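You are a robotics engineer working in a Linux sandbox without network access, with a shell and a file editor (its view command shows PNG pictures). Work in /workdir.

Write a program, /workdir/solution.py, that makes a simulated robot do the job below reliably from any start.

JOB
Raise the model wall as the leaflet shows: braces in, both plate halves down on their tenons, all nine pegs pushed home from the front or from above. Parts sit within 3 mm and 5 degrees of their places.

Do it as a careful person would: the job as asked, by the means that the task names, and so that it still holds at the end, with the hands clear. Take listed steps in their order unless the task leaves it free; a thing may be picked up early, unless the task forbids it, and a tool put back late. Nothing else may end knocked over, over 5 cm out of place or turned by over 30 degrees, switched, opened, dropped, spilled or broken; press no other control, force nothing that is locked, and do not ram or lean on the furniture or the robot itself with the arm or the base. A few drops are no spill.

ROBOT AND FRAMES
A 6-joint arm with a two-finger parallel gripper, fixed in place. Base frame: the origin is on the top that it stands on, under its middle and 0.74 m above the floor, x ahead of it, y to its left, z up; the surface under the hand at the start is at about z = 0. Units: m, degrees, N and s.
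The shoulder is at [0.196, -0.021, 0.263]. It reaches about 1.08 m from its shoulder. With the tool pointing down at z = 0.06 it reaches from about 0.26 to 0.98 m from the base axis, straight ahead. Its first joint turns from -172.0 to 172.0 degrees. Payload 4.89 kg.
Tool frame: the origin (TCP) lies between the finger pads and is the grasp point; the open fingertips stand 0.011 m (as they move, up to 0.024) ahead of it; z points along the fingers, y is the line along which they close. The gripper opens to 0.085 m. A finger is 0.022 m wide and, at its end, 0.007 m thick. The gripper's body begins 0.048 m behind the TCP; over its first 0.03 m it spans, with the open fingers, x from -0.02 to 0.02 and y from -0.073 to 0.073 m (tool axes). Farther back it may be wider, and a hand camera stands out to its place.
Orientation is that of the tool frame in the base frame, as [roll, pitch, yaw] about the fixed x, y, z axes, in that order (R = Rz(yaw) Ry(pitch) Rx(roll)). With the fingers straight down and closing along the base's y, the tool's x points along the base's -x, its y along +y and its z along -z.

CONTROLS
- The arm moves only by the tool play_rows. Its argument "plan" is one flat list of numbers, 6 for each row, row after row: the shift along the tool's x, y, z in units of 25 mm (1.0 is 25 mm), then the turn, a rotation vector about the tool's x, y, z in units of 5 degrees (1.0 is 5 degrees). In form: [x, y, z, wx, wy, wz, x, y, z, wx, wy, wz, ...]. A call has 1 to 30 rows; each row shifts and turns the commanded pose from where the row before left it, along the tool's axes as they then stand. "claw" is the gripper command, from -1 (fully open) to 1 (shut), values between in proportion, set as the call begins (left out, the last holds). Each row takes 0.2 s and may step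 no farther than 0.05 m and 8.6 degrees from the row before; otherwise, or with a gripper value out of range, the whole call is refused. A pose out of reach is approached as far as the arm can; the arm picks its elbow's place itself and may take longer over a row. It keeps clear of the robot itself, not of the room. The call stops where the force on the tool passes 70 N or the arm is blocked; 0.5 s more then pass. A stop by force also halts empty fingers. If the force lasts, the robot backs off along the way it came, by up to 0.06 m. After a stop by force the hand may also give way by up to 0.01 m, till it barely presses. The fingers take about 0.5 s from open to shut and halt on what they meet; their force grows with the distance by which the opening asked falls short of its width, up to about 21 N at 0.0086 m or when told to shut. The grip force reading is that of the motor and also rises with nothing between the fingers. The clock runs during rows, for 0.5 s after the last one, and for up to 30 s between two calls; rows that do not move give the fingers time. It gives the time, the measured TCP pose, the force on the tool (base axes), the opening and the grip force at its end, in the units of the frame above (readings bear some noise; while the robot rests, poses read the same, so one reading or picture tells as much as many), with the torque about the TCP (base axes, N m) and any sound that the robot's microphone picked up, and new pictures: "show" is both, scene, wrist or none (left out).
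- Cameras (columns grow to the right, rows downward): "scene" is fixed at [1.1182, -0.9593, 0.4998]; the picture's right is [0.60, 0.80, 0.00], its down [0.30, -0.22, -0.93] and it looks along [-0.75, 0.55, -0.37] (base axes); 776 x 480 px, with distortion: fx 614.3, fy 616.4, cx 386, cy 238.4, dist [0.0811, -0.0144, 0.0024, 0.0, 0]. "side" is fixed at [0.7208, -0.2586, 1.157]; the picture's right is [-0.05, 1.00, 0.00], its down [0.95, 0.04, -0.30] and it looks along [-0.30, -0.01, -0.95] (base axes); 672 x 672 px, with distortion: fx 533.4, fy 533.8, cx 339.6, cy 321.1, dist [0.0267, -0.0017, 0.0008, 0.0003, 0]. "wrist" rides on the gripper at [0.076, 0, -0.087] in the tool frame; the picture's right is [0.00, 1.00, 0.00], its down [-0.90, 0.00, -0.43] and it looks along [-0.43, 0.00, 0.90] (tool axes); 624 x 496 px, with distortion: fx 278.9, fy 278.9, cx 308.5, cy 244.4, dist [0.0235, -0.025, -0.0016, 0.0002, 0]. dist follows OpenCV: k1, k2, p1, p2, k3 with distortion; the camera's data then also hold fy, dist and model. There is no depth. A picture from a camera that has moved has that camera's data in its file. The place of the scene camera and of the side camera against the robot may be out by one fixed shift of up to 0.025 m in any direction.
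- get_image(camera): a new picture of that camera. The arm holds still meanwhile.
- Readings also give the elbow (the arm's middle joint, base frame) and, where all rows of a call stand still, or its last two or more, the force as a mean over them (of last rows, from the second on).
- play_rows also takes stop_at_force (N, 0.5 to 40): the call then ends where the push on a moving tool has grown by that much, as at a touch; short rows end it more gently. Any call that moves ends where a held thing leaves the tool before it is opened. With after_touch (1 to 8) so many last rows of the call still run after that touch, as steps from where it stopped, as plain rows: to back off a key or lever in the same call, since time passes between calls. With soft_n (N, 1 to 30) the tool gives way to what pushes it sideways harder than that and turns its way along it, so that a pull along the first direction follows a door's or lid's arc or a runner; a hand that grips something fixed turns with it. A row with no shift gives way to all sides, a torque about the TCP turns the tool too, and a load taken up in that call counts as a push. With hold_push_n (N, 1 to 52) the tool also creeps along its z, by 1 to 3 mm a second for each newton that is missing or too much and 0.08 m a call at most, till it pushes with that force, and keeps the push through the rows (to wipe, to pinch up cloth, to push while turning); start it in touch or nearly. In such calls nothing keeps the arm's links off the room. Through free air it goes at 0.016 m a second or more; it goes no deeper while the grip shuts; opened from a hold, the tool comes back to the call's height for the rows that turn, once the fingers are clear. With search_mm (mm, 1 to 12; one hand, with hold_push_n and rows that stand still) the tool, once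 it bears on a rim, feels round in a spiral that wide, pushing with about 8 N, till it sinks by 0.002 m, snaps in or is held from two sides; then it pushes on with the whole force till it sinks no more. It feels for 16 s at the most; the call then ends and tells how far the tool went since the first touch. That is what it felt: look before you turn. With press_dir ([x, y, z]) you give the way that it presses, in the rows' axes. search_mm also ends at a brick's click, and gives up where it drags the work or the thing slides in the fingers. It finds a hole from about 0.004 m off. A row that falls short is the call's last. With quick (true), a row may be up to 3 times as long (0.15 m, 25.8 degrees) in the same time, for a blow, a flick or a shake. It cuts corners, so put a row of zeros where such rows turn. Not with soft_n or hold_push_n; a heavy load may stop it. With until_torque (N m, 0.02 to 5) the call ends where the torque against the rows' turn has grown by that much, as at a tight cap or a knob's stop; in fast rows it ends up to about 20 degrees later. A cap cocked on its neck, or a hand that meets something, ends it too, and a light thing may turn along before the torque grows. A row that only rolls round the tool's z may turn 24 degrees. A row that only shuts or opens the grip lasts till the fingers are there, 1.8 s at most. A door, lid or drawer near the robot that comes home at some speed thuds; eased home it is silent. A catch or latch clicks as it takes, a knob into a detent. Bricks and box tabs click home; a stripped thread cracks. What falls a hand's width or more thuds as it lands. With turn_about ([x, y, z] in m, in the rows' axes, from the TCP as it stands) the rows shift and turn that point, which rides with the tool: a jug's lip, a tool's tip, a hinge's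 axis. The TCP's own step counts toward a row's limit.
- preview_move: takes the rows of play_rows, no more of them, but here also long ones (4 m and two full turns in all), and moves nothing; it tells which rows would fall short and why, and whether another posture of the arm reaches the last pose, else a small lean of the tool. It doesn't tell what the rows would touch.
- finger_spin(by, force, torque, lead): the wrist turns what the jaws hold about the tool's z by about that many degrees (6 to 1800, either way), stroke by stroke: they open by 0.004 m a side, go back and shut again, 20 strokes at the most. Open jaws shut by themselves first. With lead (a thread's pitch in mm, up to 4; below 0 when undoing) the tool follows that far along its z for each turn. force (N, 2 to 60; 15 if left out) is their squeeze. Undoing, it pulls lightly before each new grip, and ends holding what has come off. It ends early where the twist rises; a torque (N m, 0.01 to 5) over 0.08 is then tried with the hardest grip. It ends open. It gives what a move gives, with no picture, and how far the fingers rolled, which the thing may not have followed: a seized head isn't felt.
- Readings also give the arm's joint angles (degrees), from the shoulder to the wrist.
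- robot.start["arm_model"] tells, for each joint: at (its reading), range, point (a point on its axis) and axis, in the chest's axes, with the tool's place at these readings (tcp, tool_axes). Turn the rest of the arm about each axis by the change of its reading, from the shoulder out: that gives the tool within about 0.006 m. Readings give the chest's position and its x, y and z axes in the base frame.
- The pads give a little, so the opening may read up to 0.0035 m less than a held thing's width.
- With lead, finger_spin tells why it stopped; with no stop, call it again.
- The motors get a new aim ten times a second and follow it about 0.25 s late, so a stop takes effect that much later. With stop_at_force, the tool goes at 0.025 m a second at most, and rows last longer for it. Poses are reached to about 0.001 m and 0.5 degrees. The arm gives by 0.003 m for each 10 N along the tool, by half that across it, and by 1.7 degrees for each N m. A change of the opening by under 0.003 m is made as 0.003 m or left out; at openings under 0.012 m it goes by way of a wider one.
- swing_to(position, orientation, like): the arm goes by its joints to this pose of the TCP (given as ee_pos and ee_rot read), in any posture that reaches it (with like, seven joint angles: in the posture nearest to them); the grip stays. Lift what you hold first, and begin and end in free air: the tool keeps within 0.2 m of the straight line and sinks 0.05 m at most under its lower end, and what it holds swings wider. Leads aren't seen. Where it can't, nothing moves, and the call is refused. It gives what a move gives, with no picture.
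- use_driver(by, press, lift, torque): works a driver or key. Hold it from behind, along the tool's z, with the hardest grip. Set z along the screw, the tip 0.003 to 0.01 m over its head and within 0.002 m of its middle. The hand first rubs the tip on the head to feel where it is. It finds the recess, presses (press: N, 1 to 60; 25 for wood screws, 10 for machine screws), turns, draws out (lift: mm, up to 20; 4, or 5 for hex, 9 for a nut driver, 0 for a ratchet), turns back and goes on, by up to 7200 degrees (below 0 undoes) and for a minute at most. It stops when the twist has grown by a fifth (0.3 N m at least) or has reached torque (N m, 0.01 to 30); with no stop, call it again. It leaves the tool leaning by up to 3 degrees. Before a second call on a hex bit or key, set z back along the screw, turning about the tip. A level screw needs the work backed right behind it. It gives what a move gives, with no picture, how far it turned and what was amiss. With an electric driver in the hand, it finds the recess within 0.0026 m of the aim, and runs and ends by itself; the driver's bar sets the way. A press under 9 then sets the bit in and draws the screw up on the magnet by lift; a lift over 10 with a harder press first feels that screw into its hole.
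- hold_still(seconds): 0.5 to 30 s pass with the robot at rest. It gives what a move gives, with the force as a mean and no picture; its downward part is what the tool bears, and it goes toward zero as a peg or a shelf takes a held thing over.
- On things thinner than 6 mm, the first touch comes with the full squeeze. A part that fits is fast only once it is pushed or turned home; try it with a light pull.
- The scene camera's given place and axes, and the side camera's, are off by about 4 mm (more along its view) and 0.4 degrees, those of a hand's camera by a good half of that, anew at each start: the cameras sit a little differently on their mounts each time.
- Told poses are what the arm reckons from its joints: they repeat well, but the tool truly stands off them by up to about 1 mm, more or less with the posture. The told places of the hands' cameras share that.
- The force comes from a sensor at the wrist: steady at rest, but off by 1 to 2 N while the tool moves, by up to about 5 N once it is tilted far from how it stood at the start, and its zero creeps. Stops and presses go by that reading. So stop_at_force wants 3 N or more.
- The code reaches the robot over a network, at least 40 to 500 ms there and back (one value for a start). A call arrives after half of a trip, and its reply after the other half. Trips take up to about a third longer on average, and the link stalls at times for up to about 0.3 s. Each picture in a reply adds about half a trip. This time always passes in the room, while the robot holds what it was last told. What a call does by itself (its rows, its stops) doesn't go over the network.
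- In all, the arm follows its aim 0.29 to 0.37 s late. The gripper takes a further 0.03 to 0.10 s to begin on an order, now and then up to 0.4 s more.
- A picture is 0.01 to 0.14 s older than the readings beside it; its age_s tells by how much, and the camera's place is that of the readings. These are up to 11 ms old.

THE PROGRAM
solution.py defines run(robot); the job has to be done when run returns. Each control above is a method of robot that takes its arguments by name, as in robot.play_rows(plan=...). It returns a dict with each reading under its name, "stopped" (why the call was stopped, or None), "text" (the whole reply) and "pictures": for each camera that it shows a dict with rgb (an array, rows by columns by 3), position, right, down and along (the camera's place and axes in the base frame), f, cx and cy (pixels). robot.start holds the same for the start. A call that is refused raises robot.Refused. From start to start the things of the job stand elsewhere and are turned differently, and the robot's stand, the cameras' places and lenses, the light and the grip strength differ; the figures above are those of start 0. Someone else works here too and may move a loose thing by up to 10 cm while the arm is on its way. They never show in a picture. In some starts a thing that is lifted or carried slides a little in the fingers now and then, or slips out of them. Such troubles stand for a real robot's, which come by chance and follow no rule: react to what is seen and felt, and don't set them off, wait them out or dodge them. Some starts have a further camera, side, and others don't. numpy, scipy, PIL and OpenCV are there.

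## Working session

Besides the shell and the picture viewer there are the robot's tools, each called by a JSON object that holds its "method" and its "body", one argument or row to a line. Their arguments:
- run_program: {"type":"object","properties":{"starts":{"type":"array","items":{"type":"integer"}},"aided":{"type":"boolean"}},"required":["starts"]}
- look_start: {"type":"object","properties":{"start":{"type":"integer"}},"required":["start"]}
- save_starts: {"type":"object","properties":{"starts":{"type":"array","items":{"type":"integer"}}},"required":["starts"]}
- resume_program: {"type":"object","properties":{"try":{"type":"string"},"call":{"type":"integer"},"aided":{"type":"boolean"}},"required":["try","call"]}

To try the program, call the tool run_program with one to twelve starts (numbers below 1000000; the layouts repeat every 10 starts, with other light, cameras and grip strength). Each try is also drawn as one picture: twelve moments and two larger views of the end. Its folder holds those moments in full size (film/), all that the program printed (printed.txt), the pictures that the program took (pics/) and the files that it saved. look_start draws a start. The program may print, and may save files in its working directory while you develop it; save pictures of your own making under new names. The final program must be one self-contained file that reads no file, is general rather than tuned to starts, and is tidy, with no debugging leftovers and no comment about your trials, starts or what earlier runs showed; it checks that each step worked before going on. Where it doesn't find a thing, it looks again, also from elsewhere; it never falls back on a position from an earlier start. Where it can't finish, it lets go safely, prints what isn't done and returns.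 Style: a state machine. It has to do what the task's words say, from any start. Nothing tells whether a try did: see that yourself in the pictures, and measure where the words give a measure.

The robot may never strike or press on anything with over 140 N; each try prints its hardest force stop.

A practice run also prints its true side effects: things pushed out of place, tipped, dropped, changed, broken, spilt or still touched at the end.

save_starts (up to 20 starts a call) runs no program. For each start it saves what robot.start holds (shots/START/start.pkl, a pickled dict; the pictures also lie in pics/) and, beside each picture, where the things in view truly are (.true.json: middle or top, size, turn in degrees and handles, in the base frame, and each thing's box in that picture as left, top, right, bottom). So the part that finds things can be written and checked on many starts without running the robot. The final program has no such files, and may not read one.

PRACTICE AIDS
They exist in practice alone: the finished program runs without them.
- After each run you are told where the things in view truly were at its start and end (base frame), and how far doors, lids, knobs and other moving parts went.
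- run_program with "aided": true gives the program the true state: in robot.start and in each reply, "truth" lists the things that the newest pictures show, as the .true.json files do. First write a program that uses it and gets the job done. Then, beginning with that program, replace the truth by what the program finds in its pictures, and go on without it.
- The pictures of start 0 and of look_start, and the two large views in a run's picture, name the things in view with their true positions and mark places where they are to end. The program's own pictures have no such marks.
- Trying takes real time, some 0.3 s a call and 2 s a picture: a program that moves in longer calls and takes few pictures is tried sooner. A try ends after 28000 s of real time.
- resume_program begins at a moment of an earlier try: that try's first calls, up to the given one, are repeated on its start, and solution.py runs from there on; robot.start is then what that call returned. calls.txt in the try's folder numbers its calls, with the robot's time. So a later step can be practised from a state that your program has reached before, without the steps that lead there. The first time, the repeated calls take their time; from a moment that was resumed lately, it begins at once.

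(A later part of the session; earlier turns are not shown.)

View /tmp/e1.png

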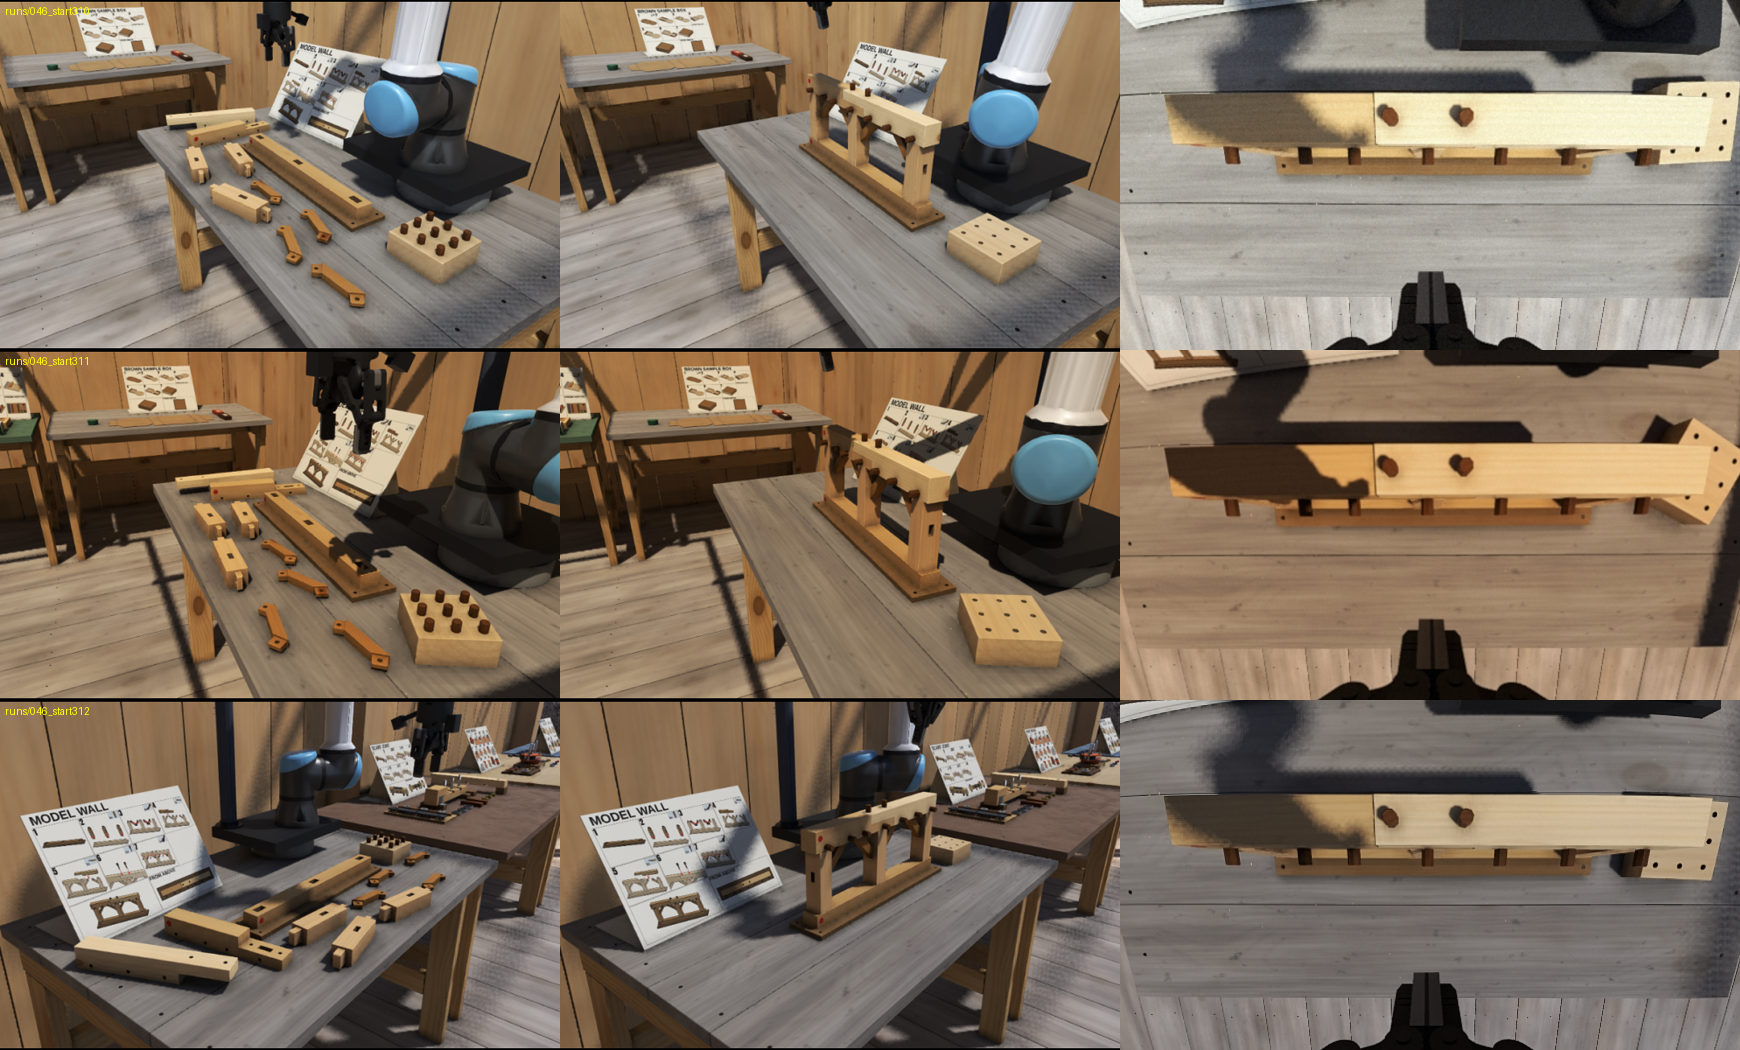

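View /tmp/e2.png

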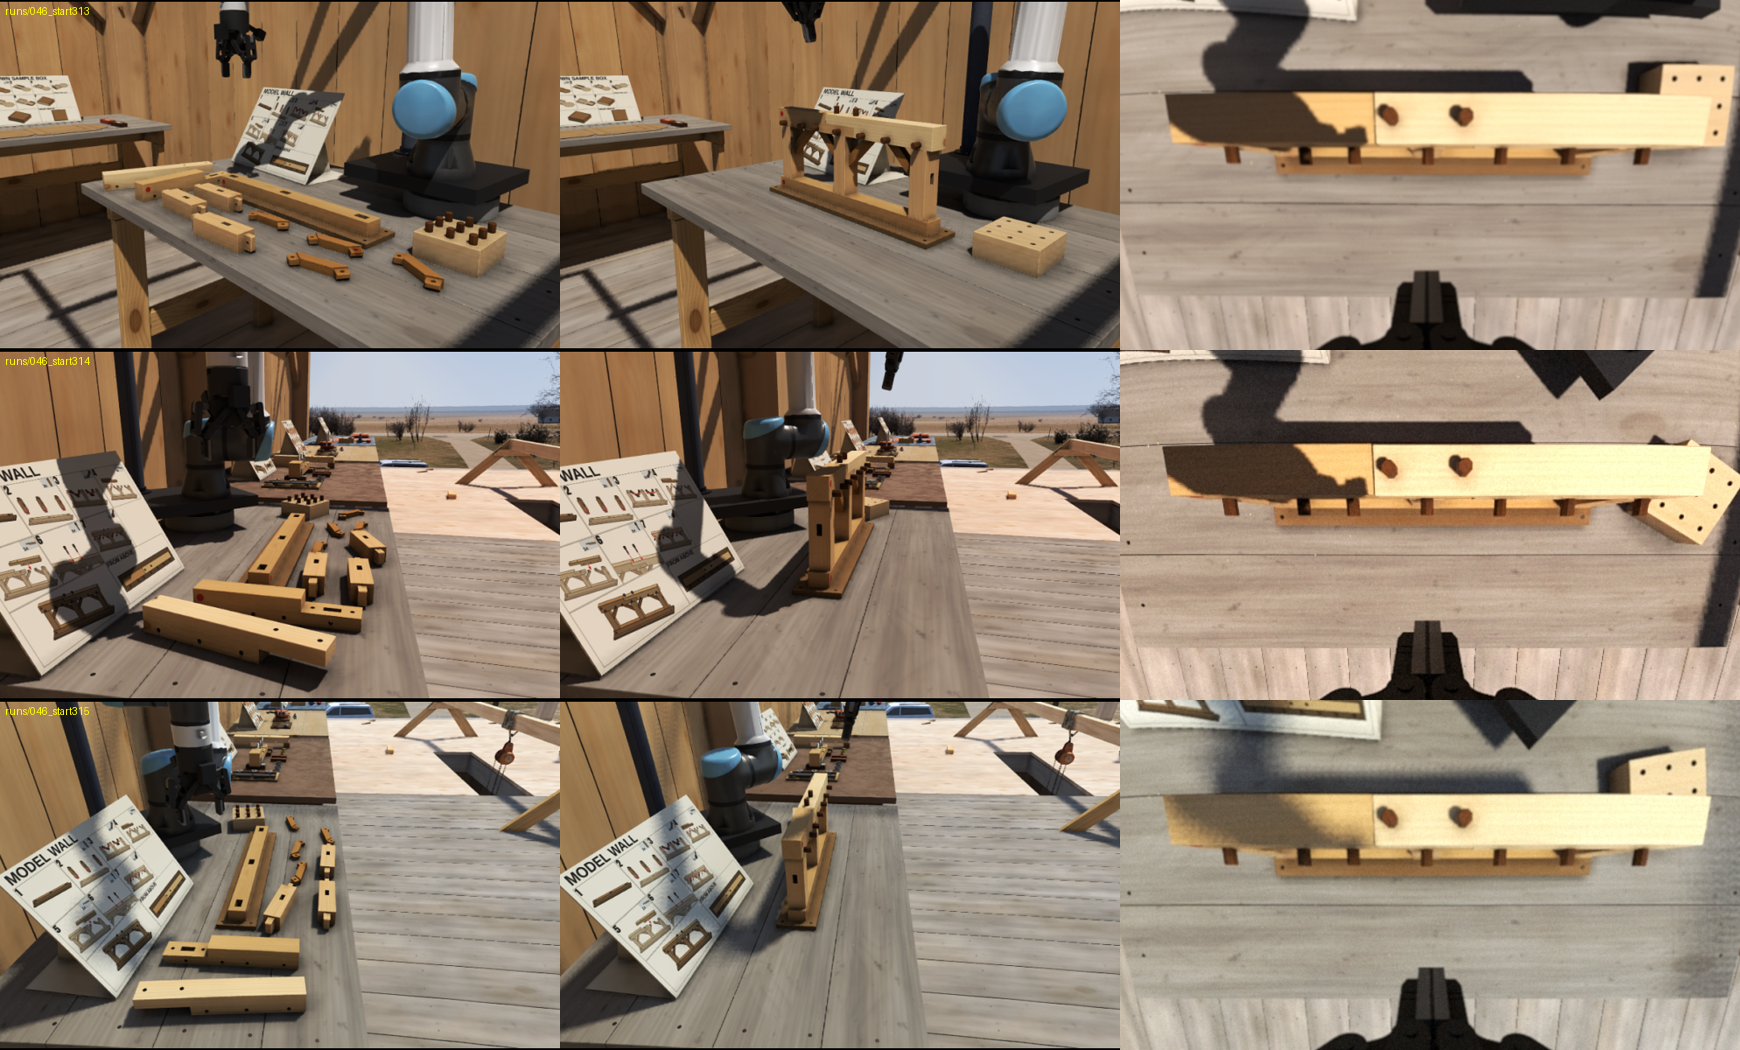

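View /tmp/e3.png

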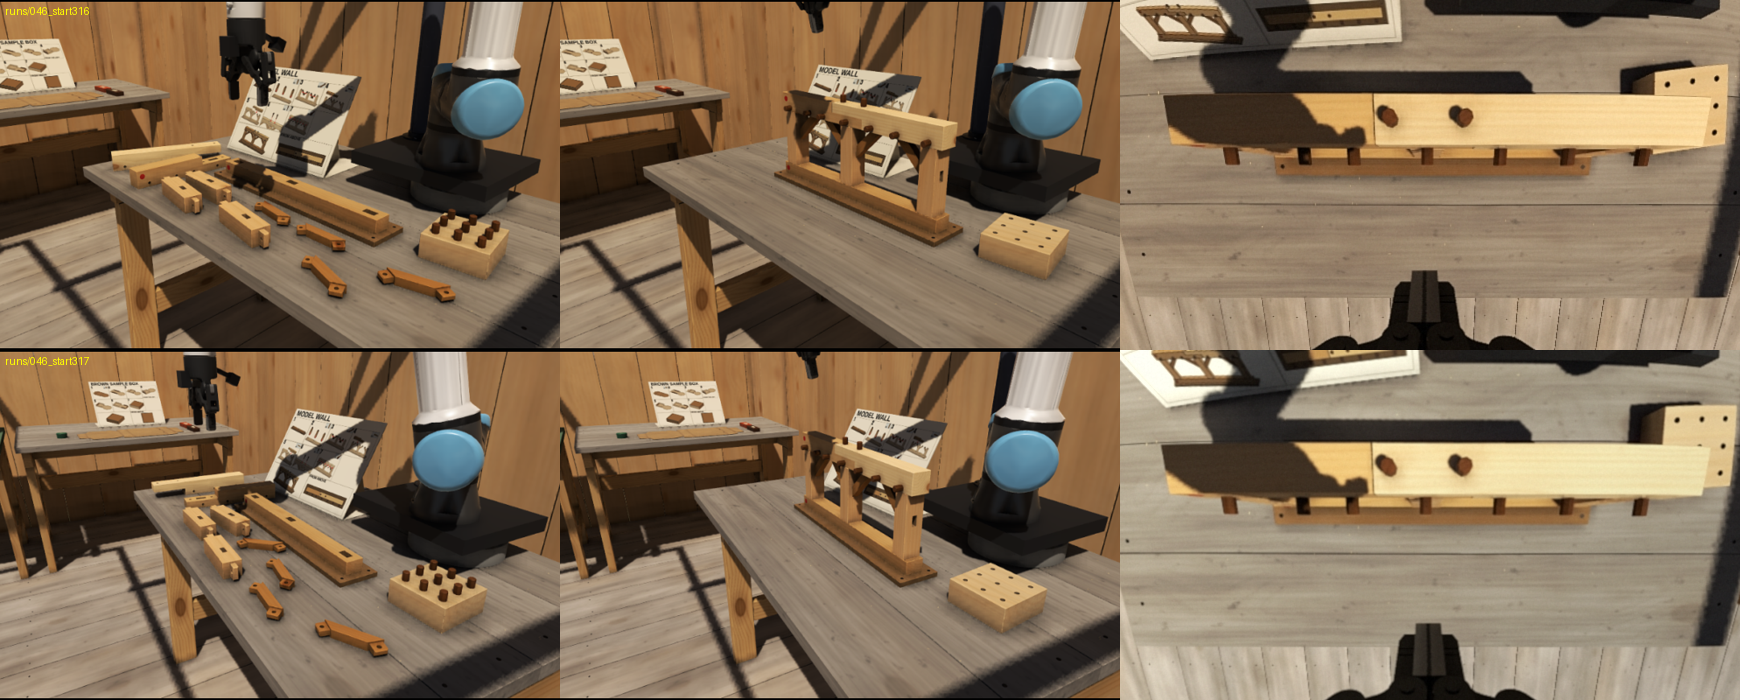

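View /tmp/e4.png

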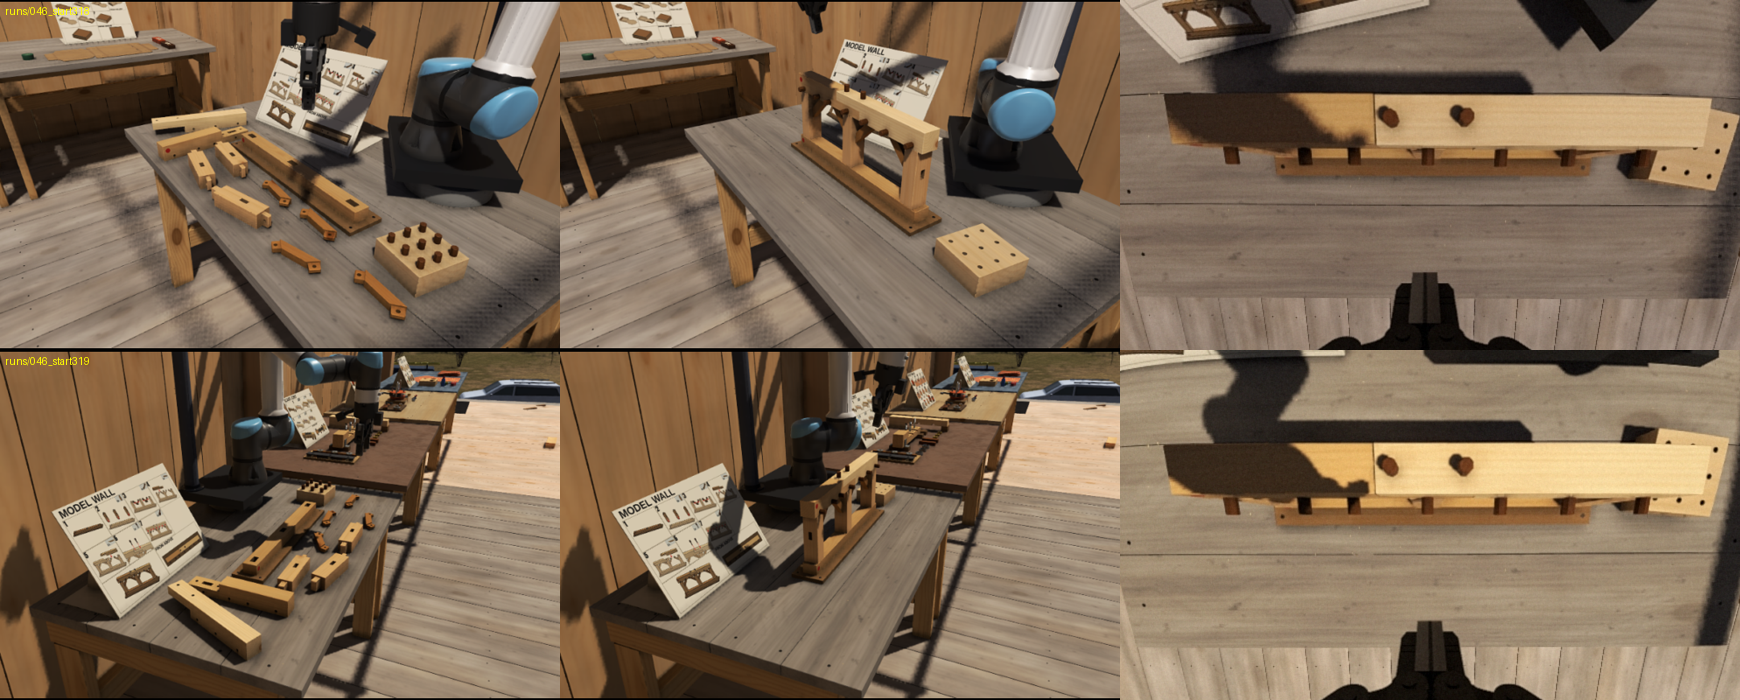

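```bash
cd /workdir && for k in 311 313 319; do echo == $k; cat runs/046_start$k/printed.txt; grep -n -i "thud\|left the\|leaves\|slip" runs/046_start$k/calls.txt | head -8; done; head -5 runs/046_start311/calls.txt | cut -c1-250; echo; grep -n -i "start [0-9]\|trial\|earlier run\|debug\|TODO\|pickle\|\.json\|imwrite\|\.save(\|np\.load" solution.py; grep -n "^import\|^from" solution.py; grep -n "print(" solution.py; sed -n 1,30p solution.py
```

```text
== 311
Setback in carry: the part slipped out of the fingers
The wall is raised and pegged.
== 313
Setback in carry: the part slipped out of the fingers
The wall is raised and pegged.
== 319
Setback in lift: the part slipped out of the fingers
Setback in approach: the part has been moved
Setback in lift: the part slipped out of the fingers
The wall is raised and pegged.
1 1.4 s play_rows
2 1.7 s preview_move
3 4.6 s play_rows
4 9.6 s preview_move
5 13.6 s play_rows

1962:        todo = sorted((place for place in step if not place.home and place.failures < MOST_FAILURES), key=lambda place: place.failures // 3)
1963:        if not todo or self.arm.reply["t"] > MOST_SECONDS:
1965:        self.place = place = next((place for place in todo if place.part), todo[0])
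1971:        self.job = self.planner.best(place, [place.part]) if place.part else self.plan([p for p in todo if not p.part])
1978:    def plan(self, todo):
1980:        planner, place, bench = self.planner, todo[0], self.bench
1986:                yield planner.first(todo, parts)
7:import collections
8:import contextlib
9:import itertools
11:import cv2
12:import numpy as np
13:from scipy.optimize import linprog
14:from scipy.spatial import ConvexHull
15:from scipy.spatial.transform import Rotation
1914:            print(f"Setback in {state.__name__}: {trouble}")
2355:        print("Not done: " + ", ".join(undone) if undone else "The wall is raised and pegged.")
"""Raises the model wall as its leaflet shows: posts, braces, lower plate half, upper plate half, lap pegs, front pegs.

Everything is found and measured with the hand's camera, by fitting the edges of the kit's shapes to its pictures.
The state machine that does the job is the class Builder, at the end.
"""

import collections
import contextlib
import itertools

import cv2
import numpy as np
from scipy.optimize import linprog
from scipy.spatial import ConvexHull
from scipy.spatial.transform import Rotation

MM = 0.001
DEG = np.pi / 180
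EX, EY, EZ = np.eye(3)


# ---------------------------------------------------------------- poses

def unit(v):
    v = np.asarray(v, float)
    return v / (np.linalg.norm(v, axis=-1, keepdims=True) + 1e-12)


def pose(position=(0, 0, 0), rotation=None):
    T = np.eye(4)
```

View /workdir/runs/046_start319/film.png

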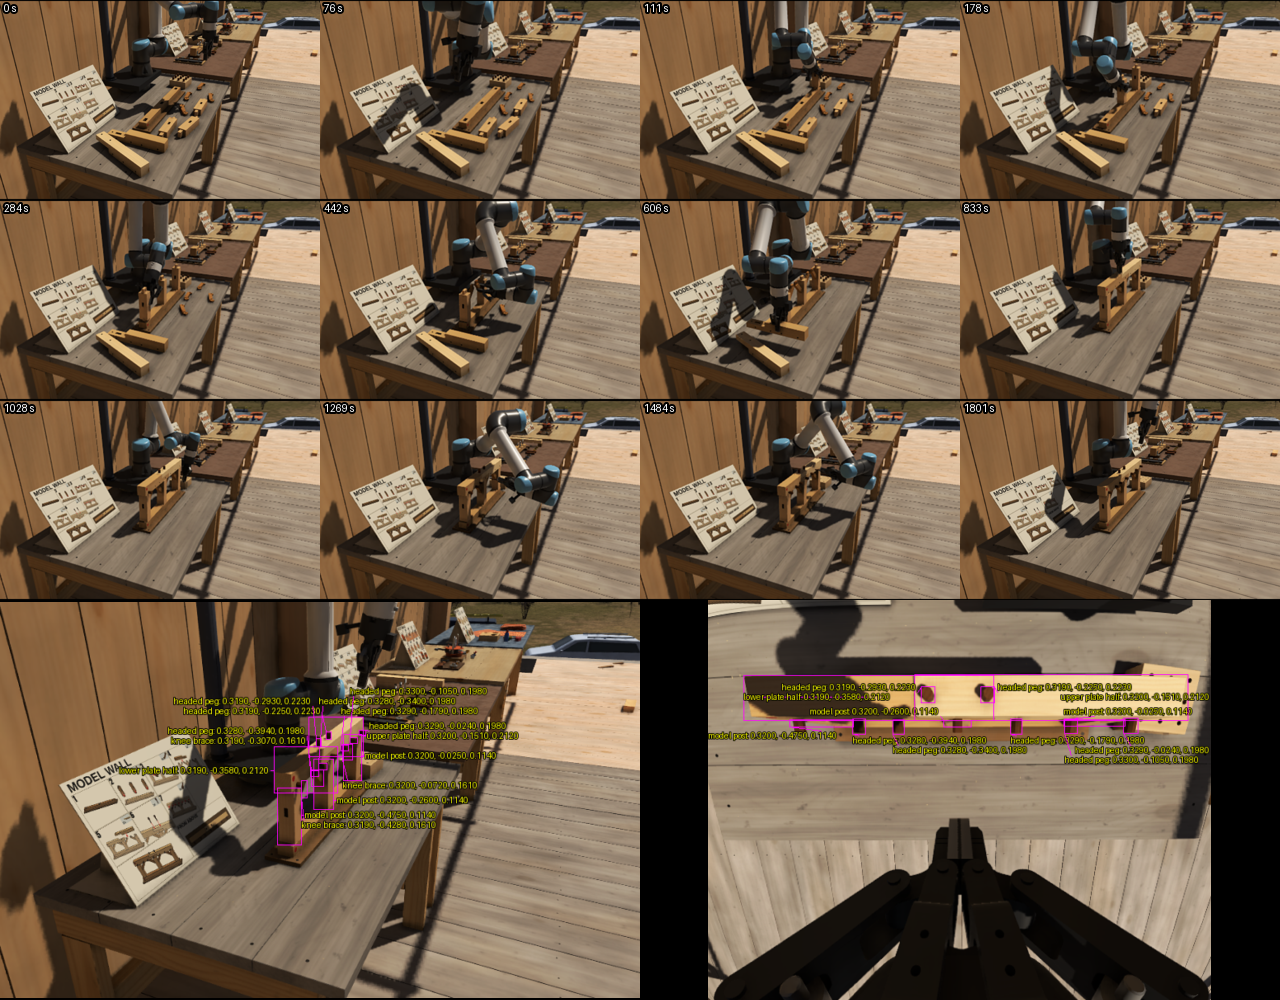

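View /workdir/runs/046_start311/film.png

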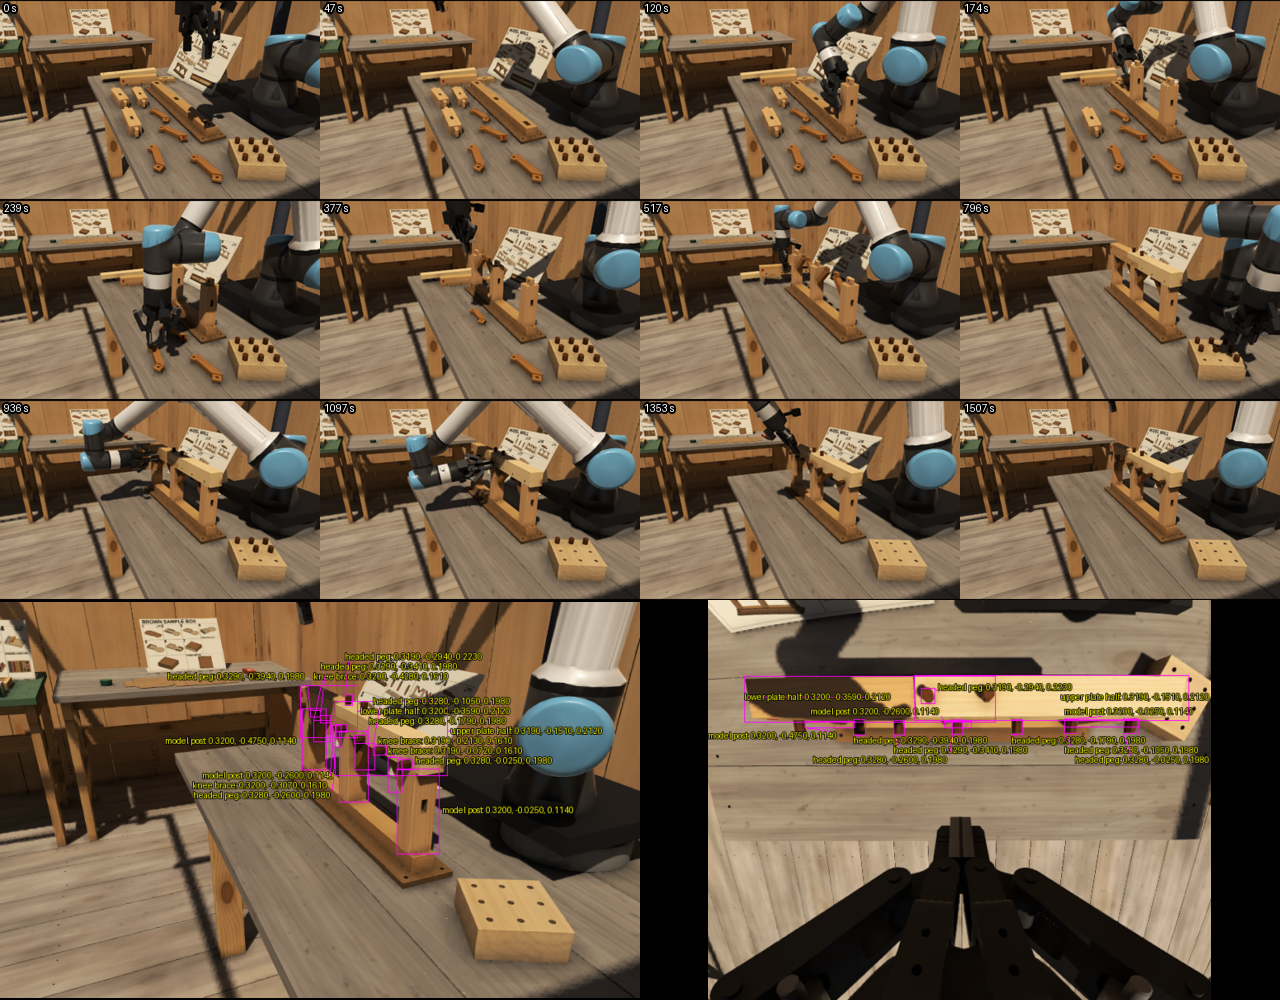

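View /workdir/runs/046_start313/film.png

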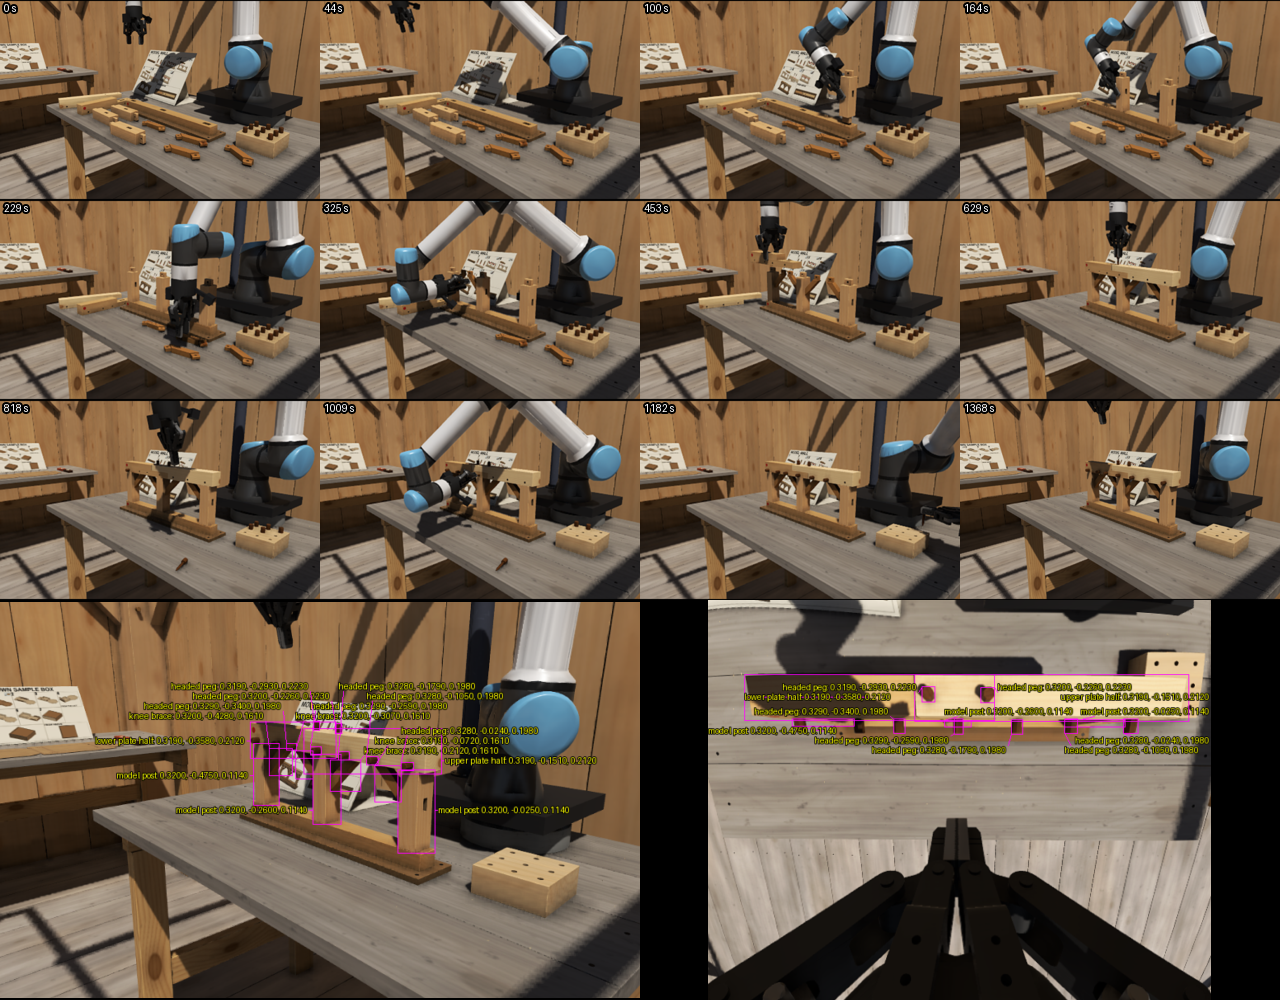

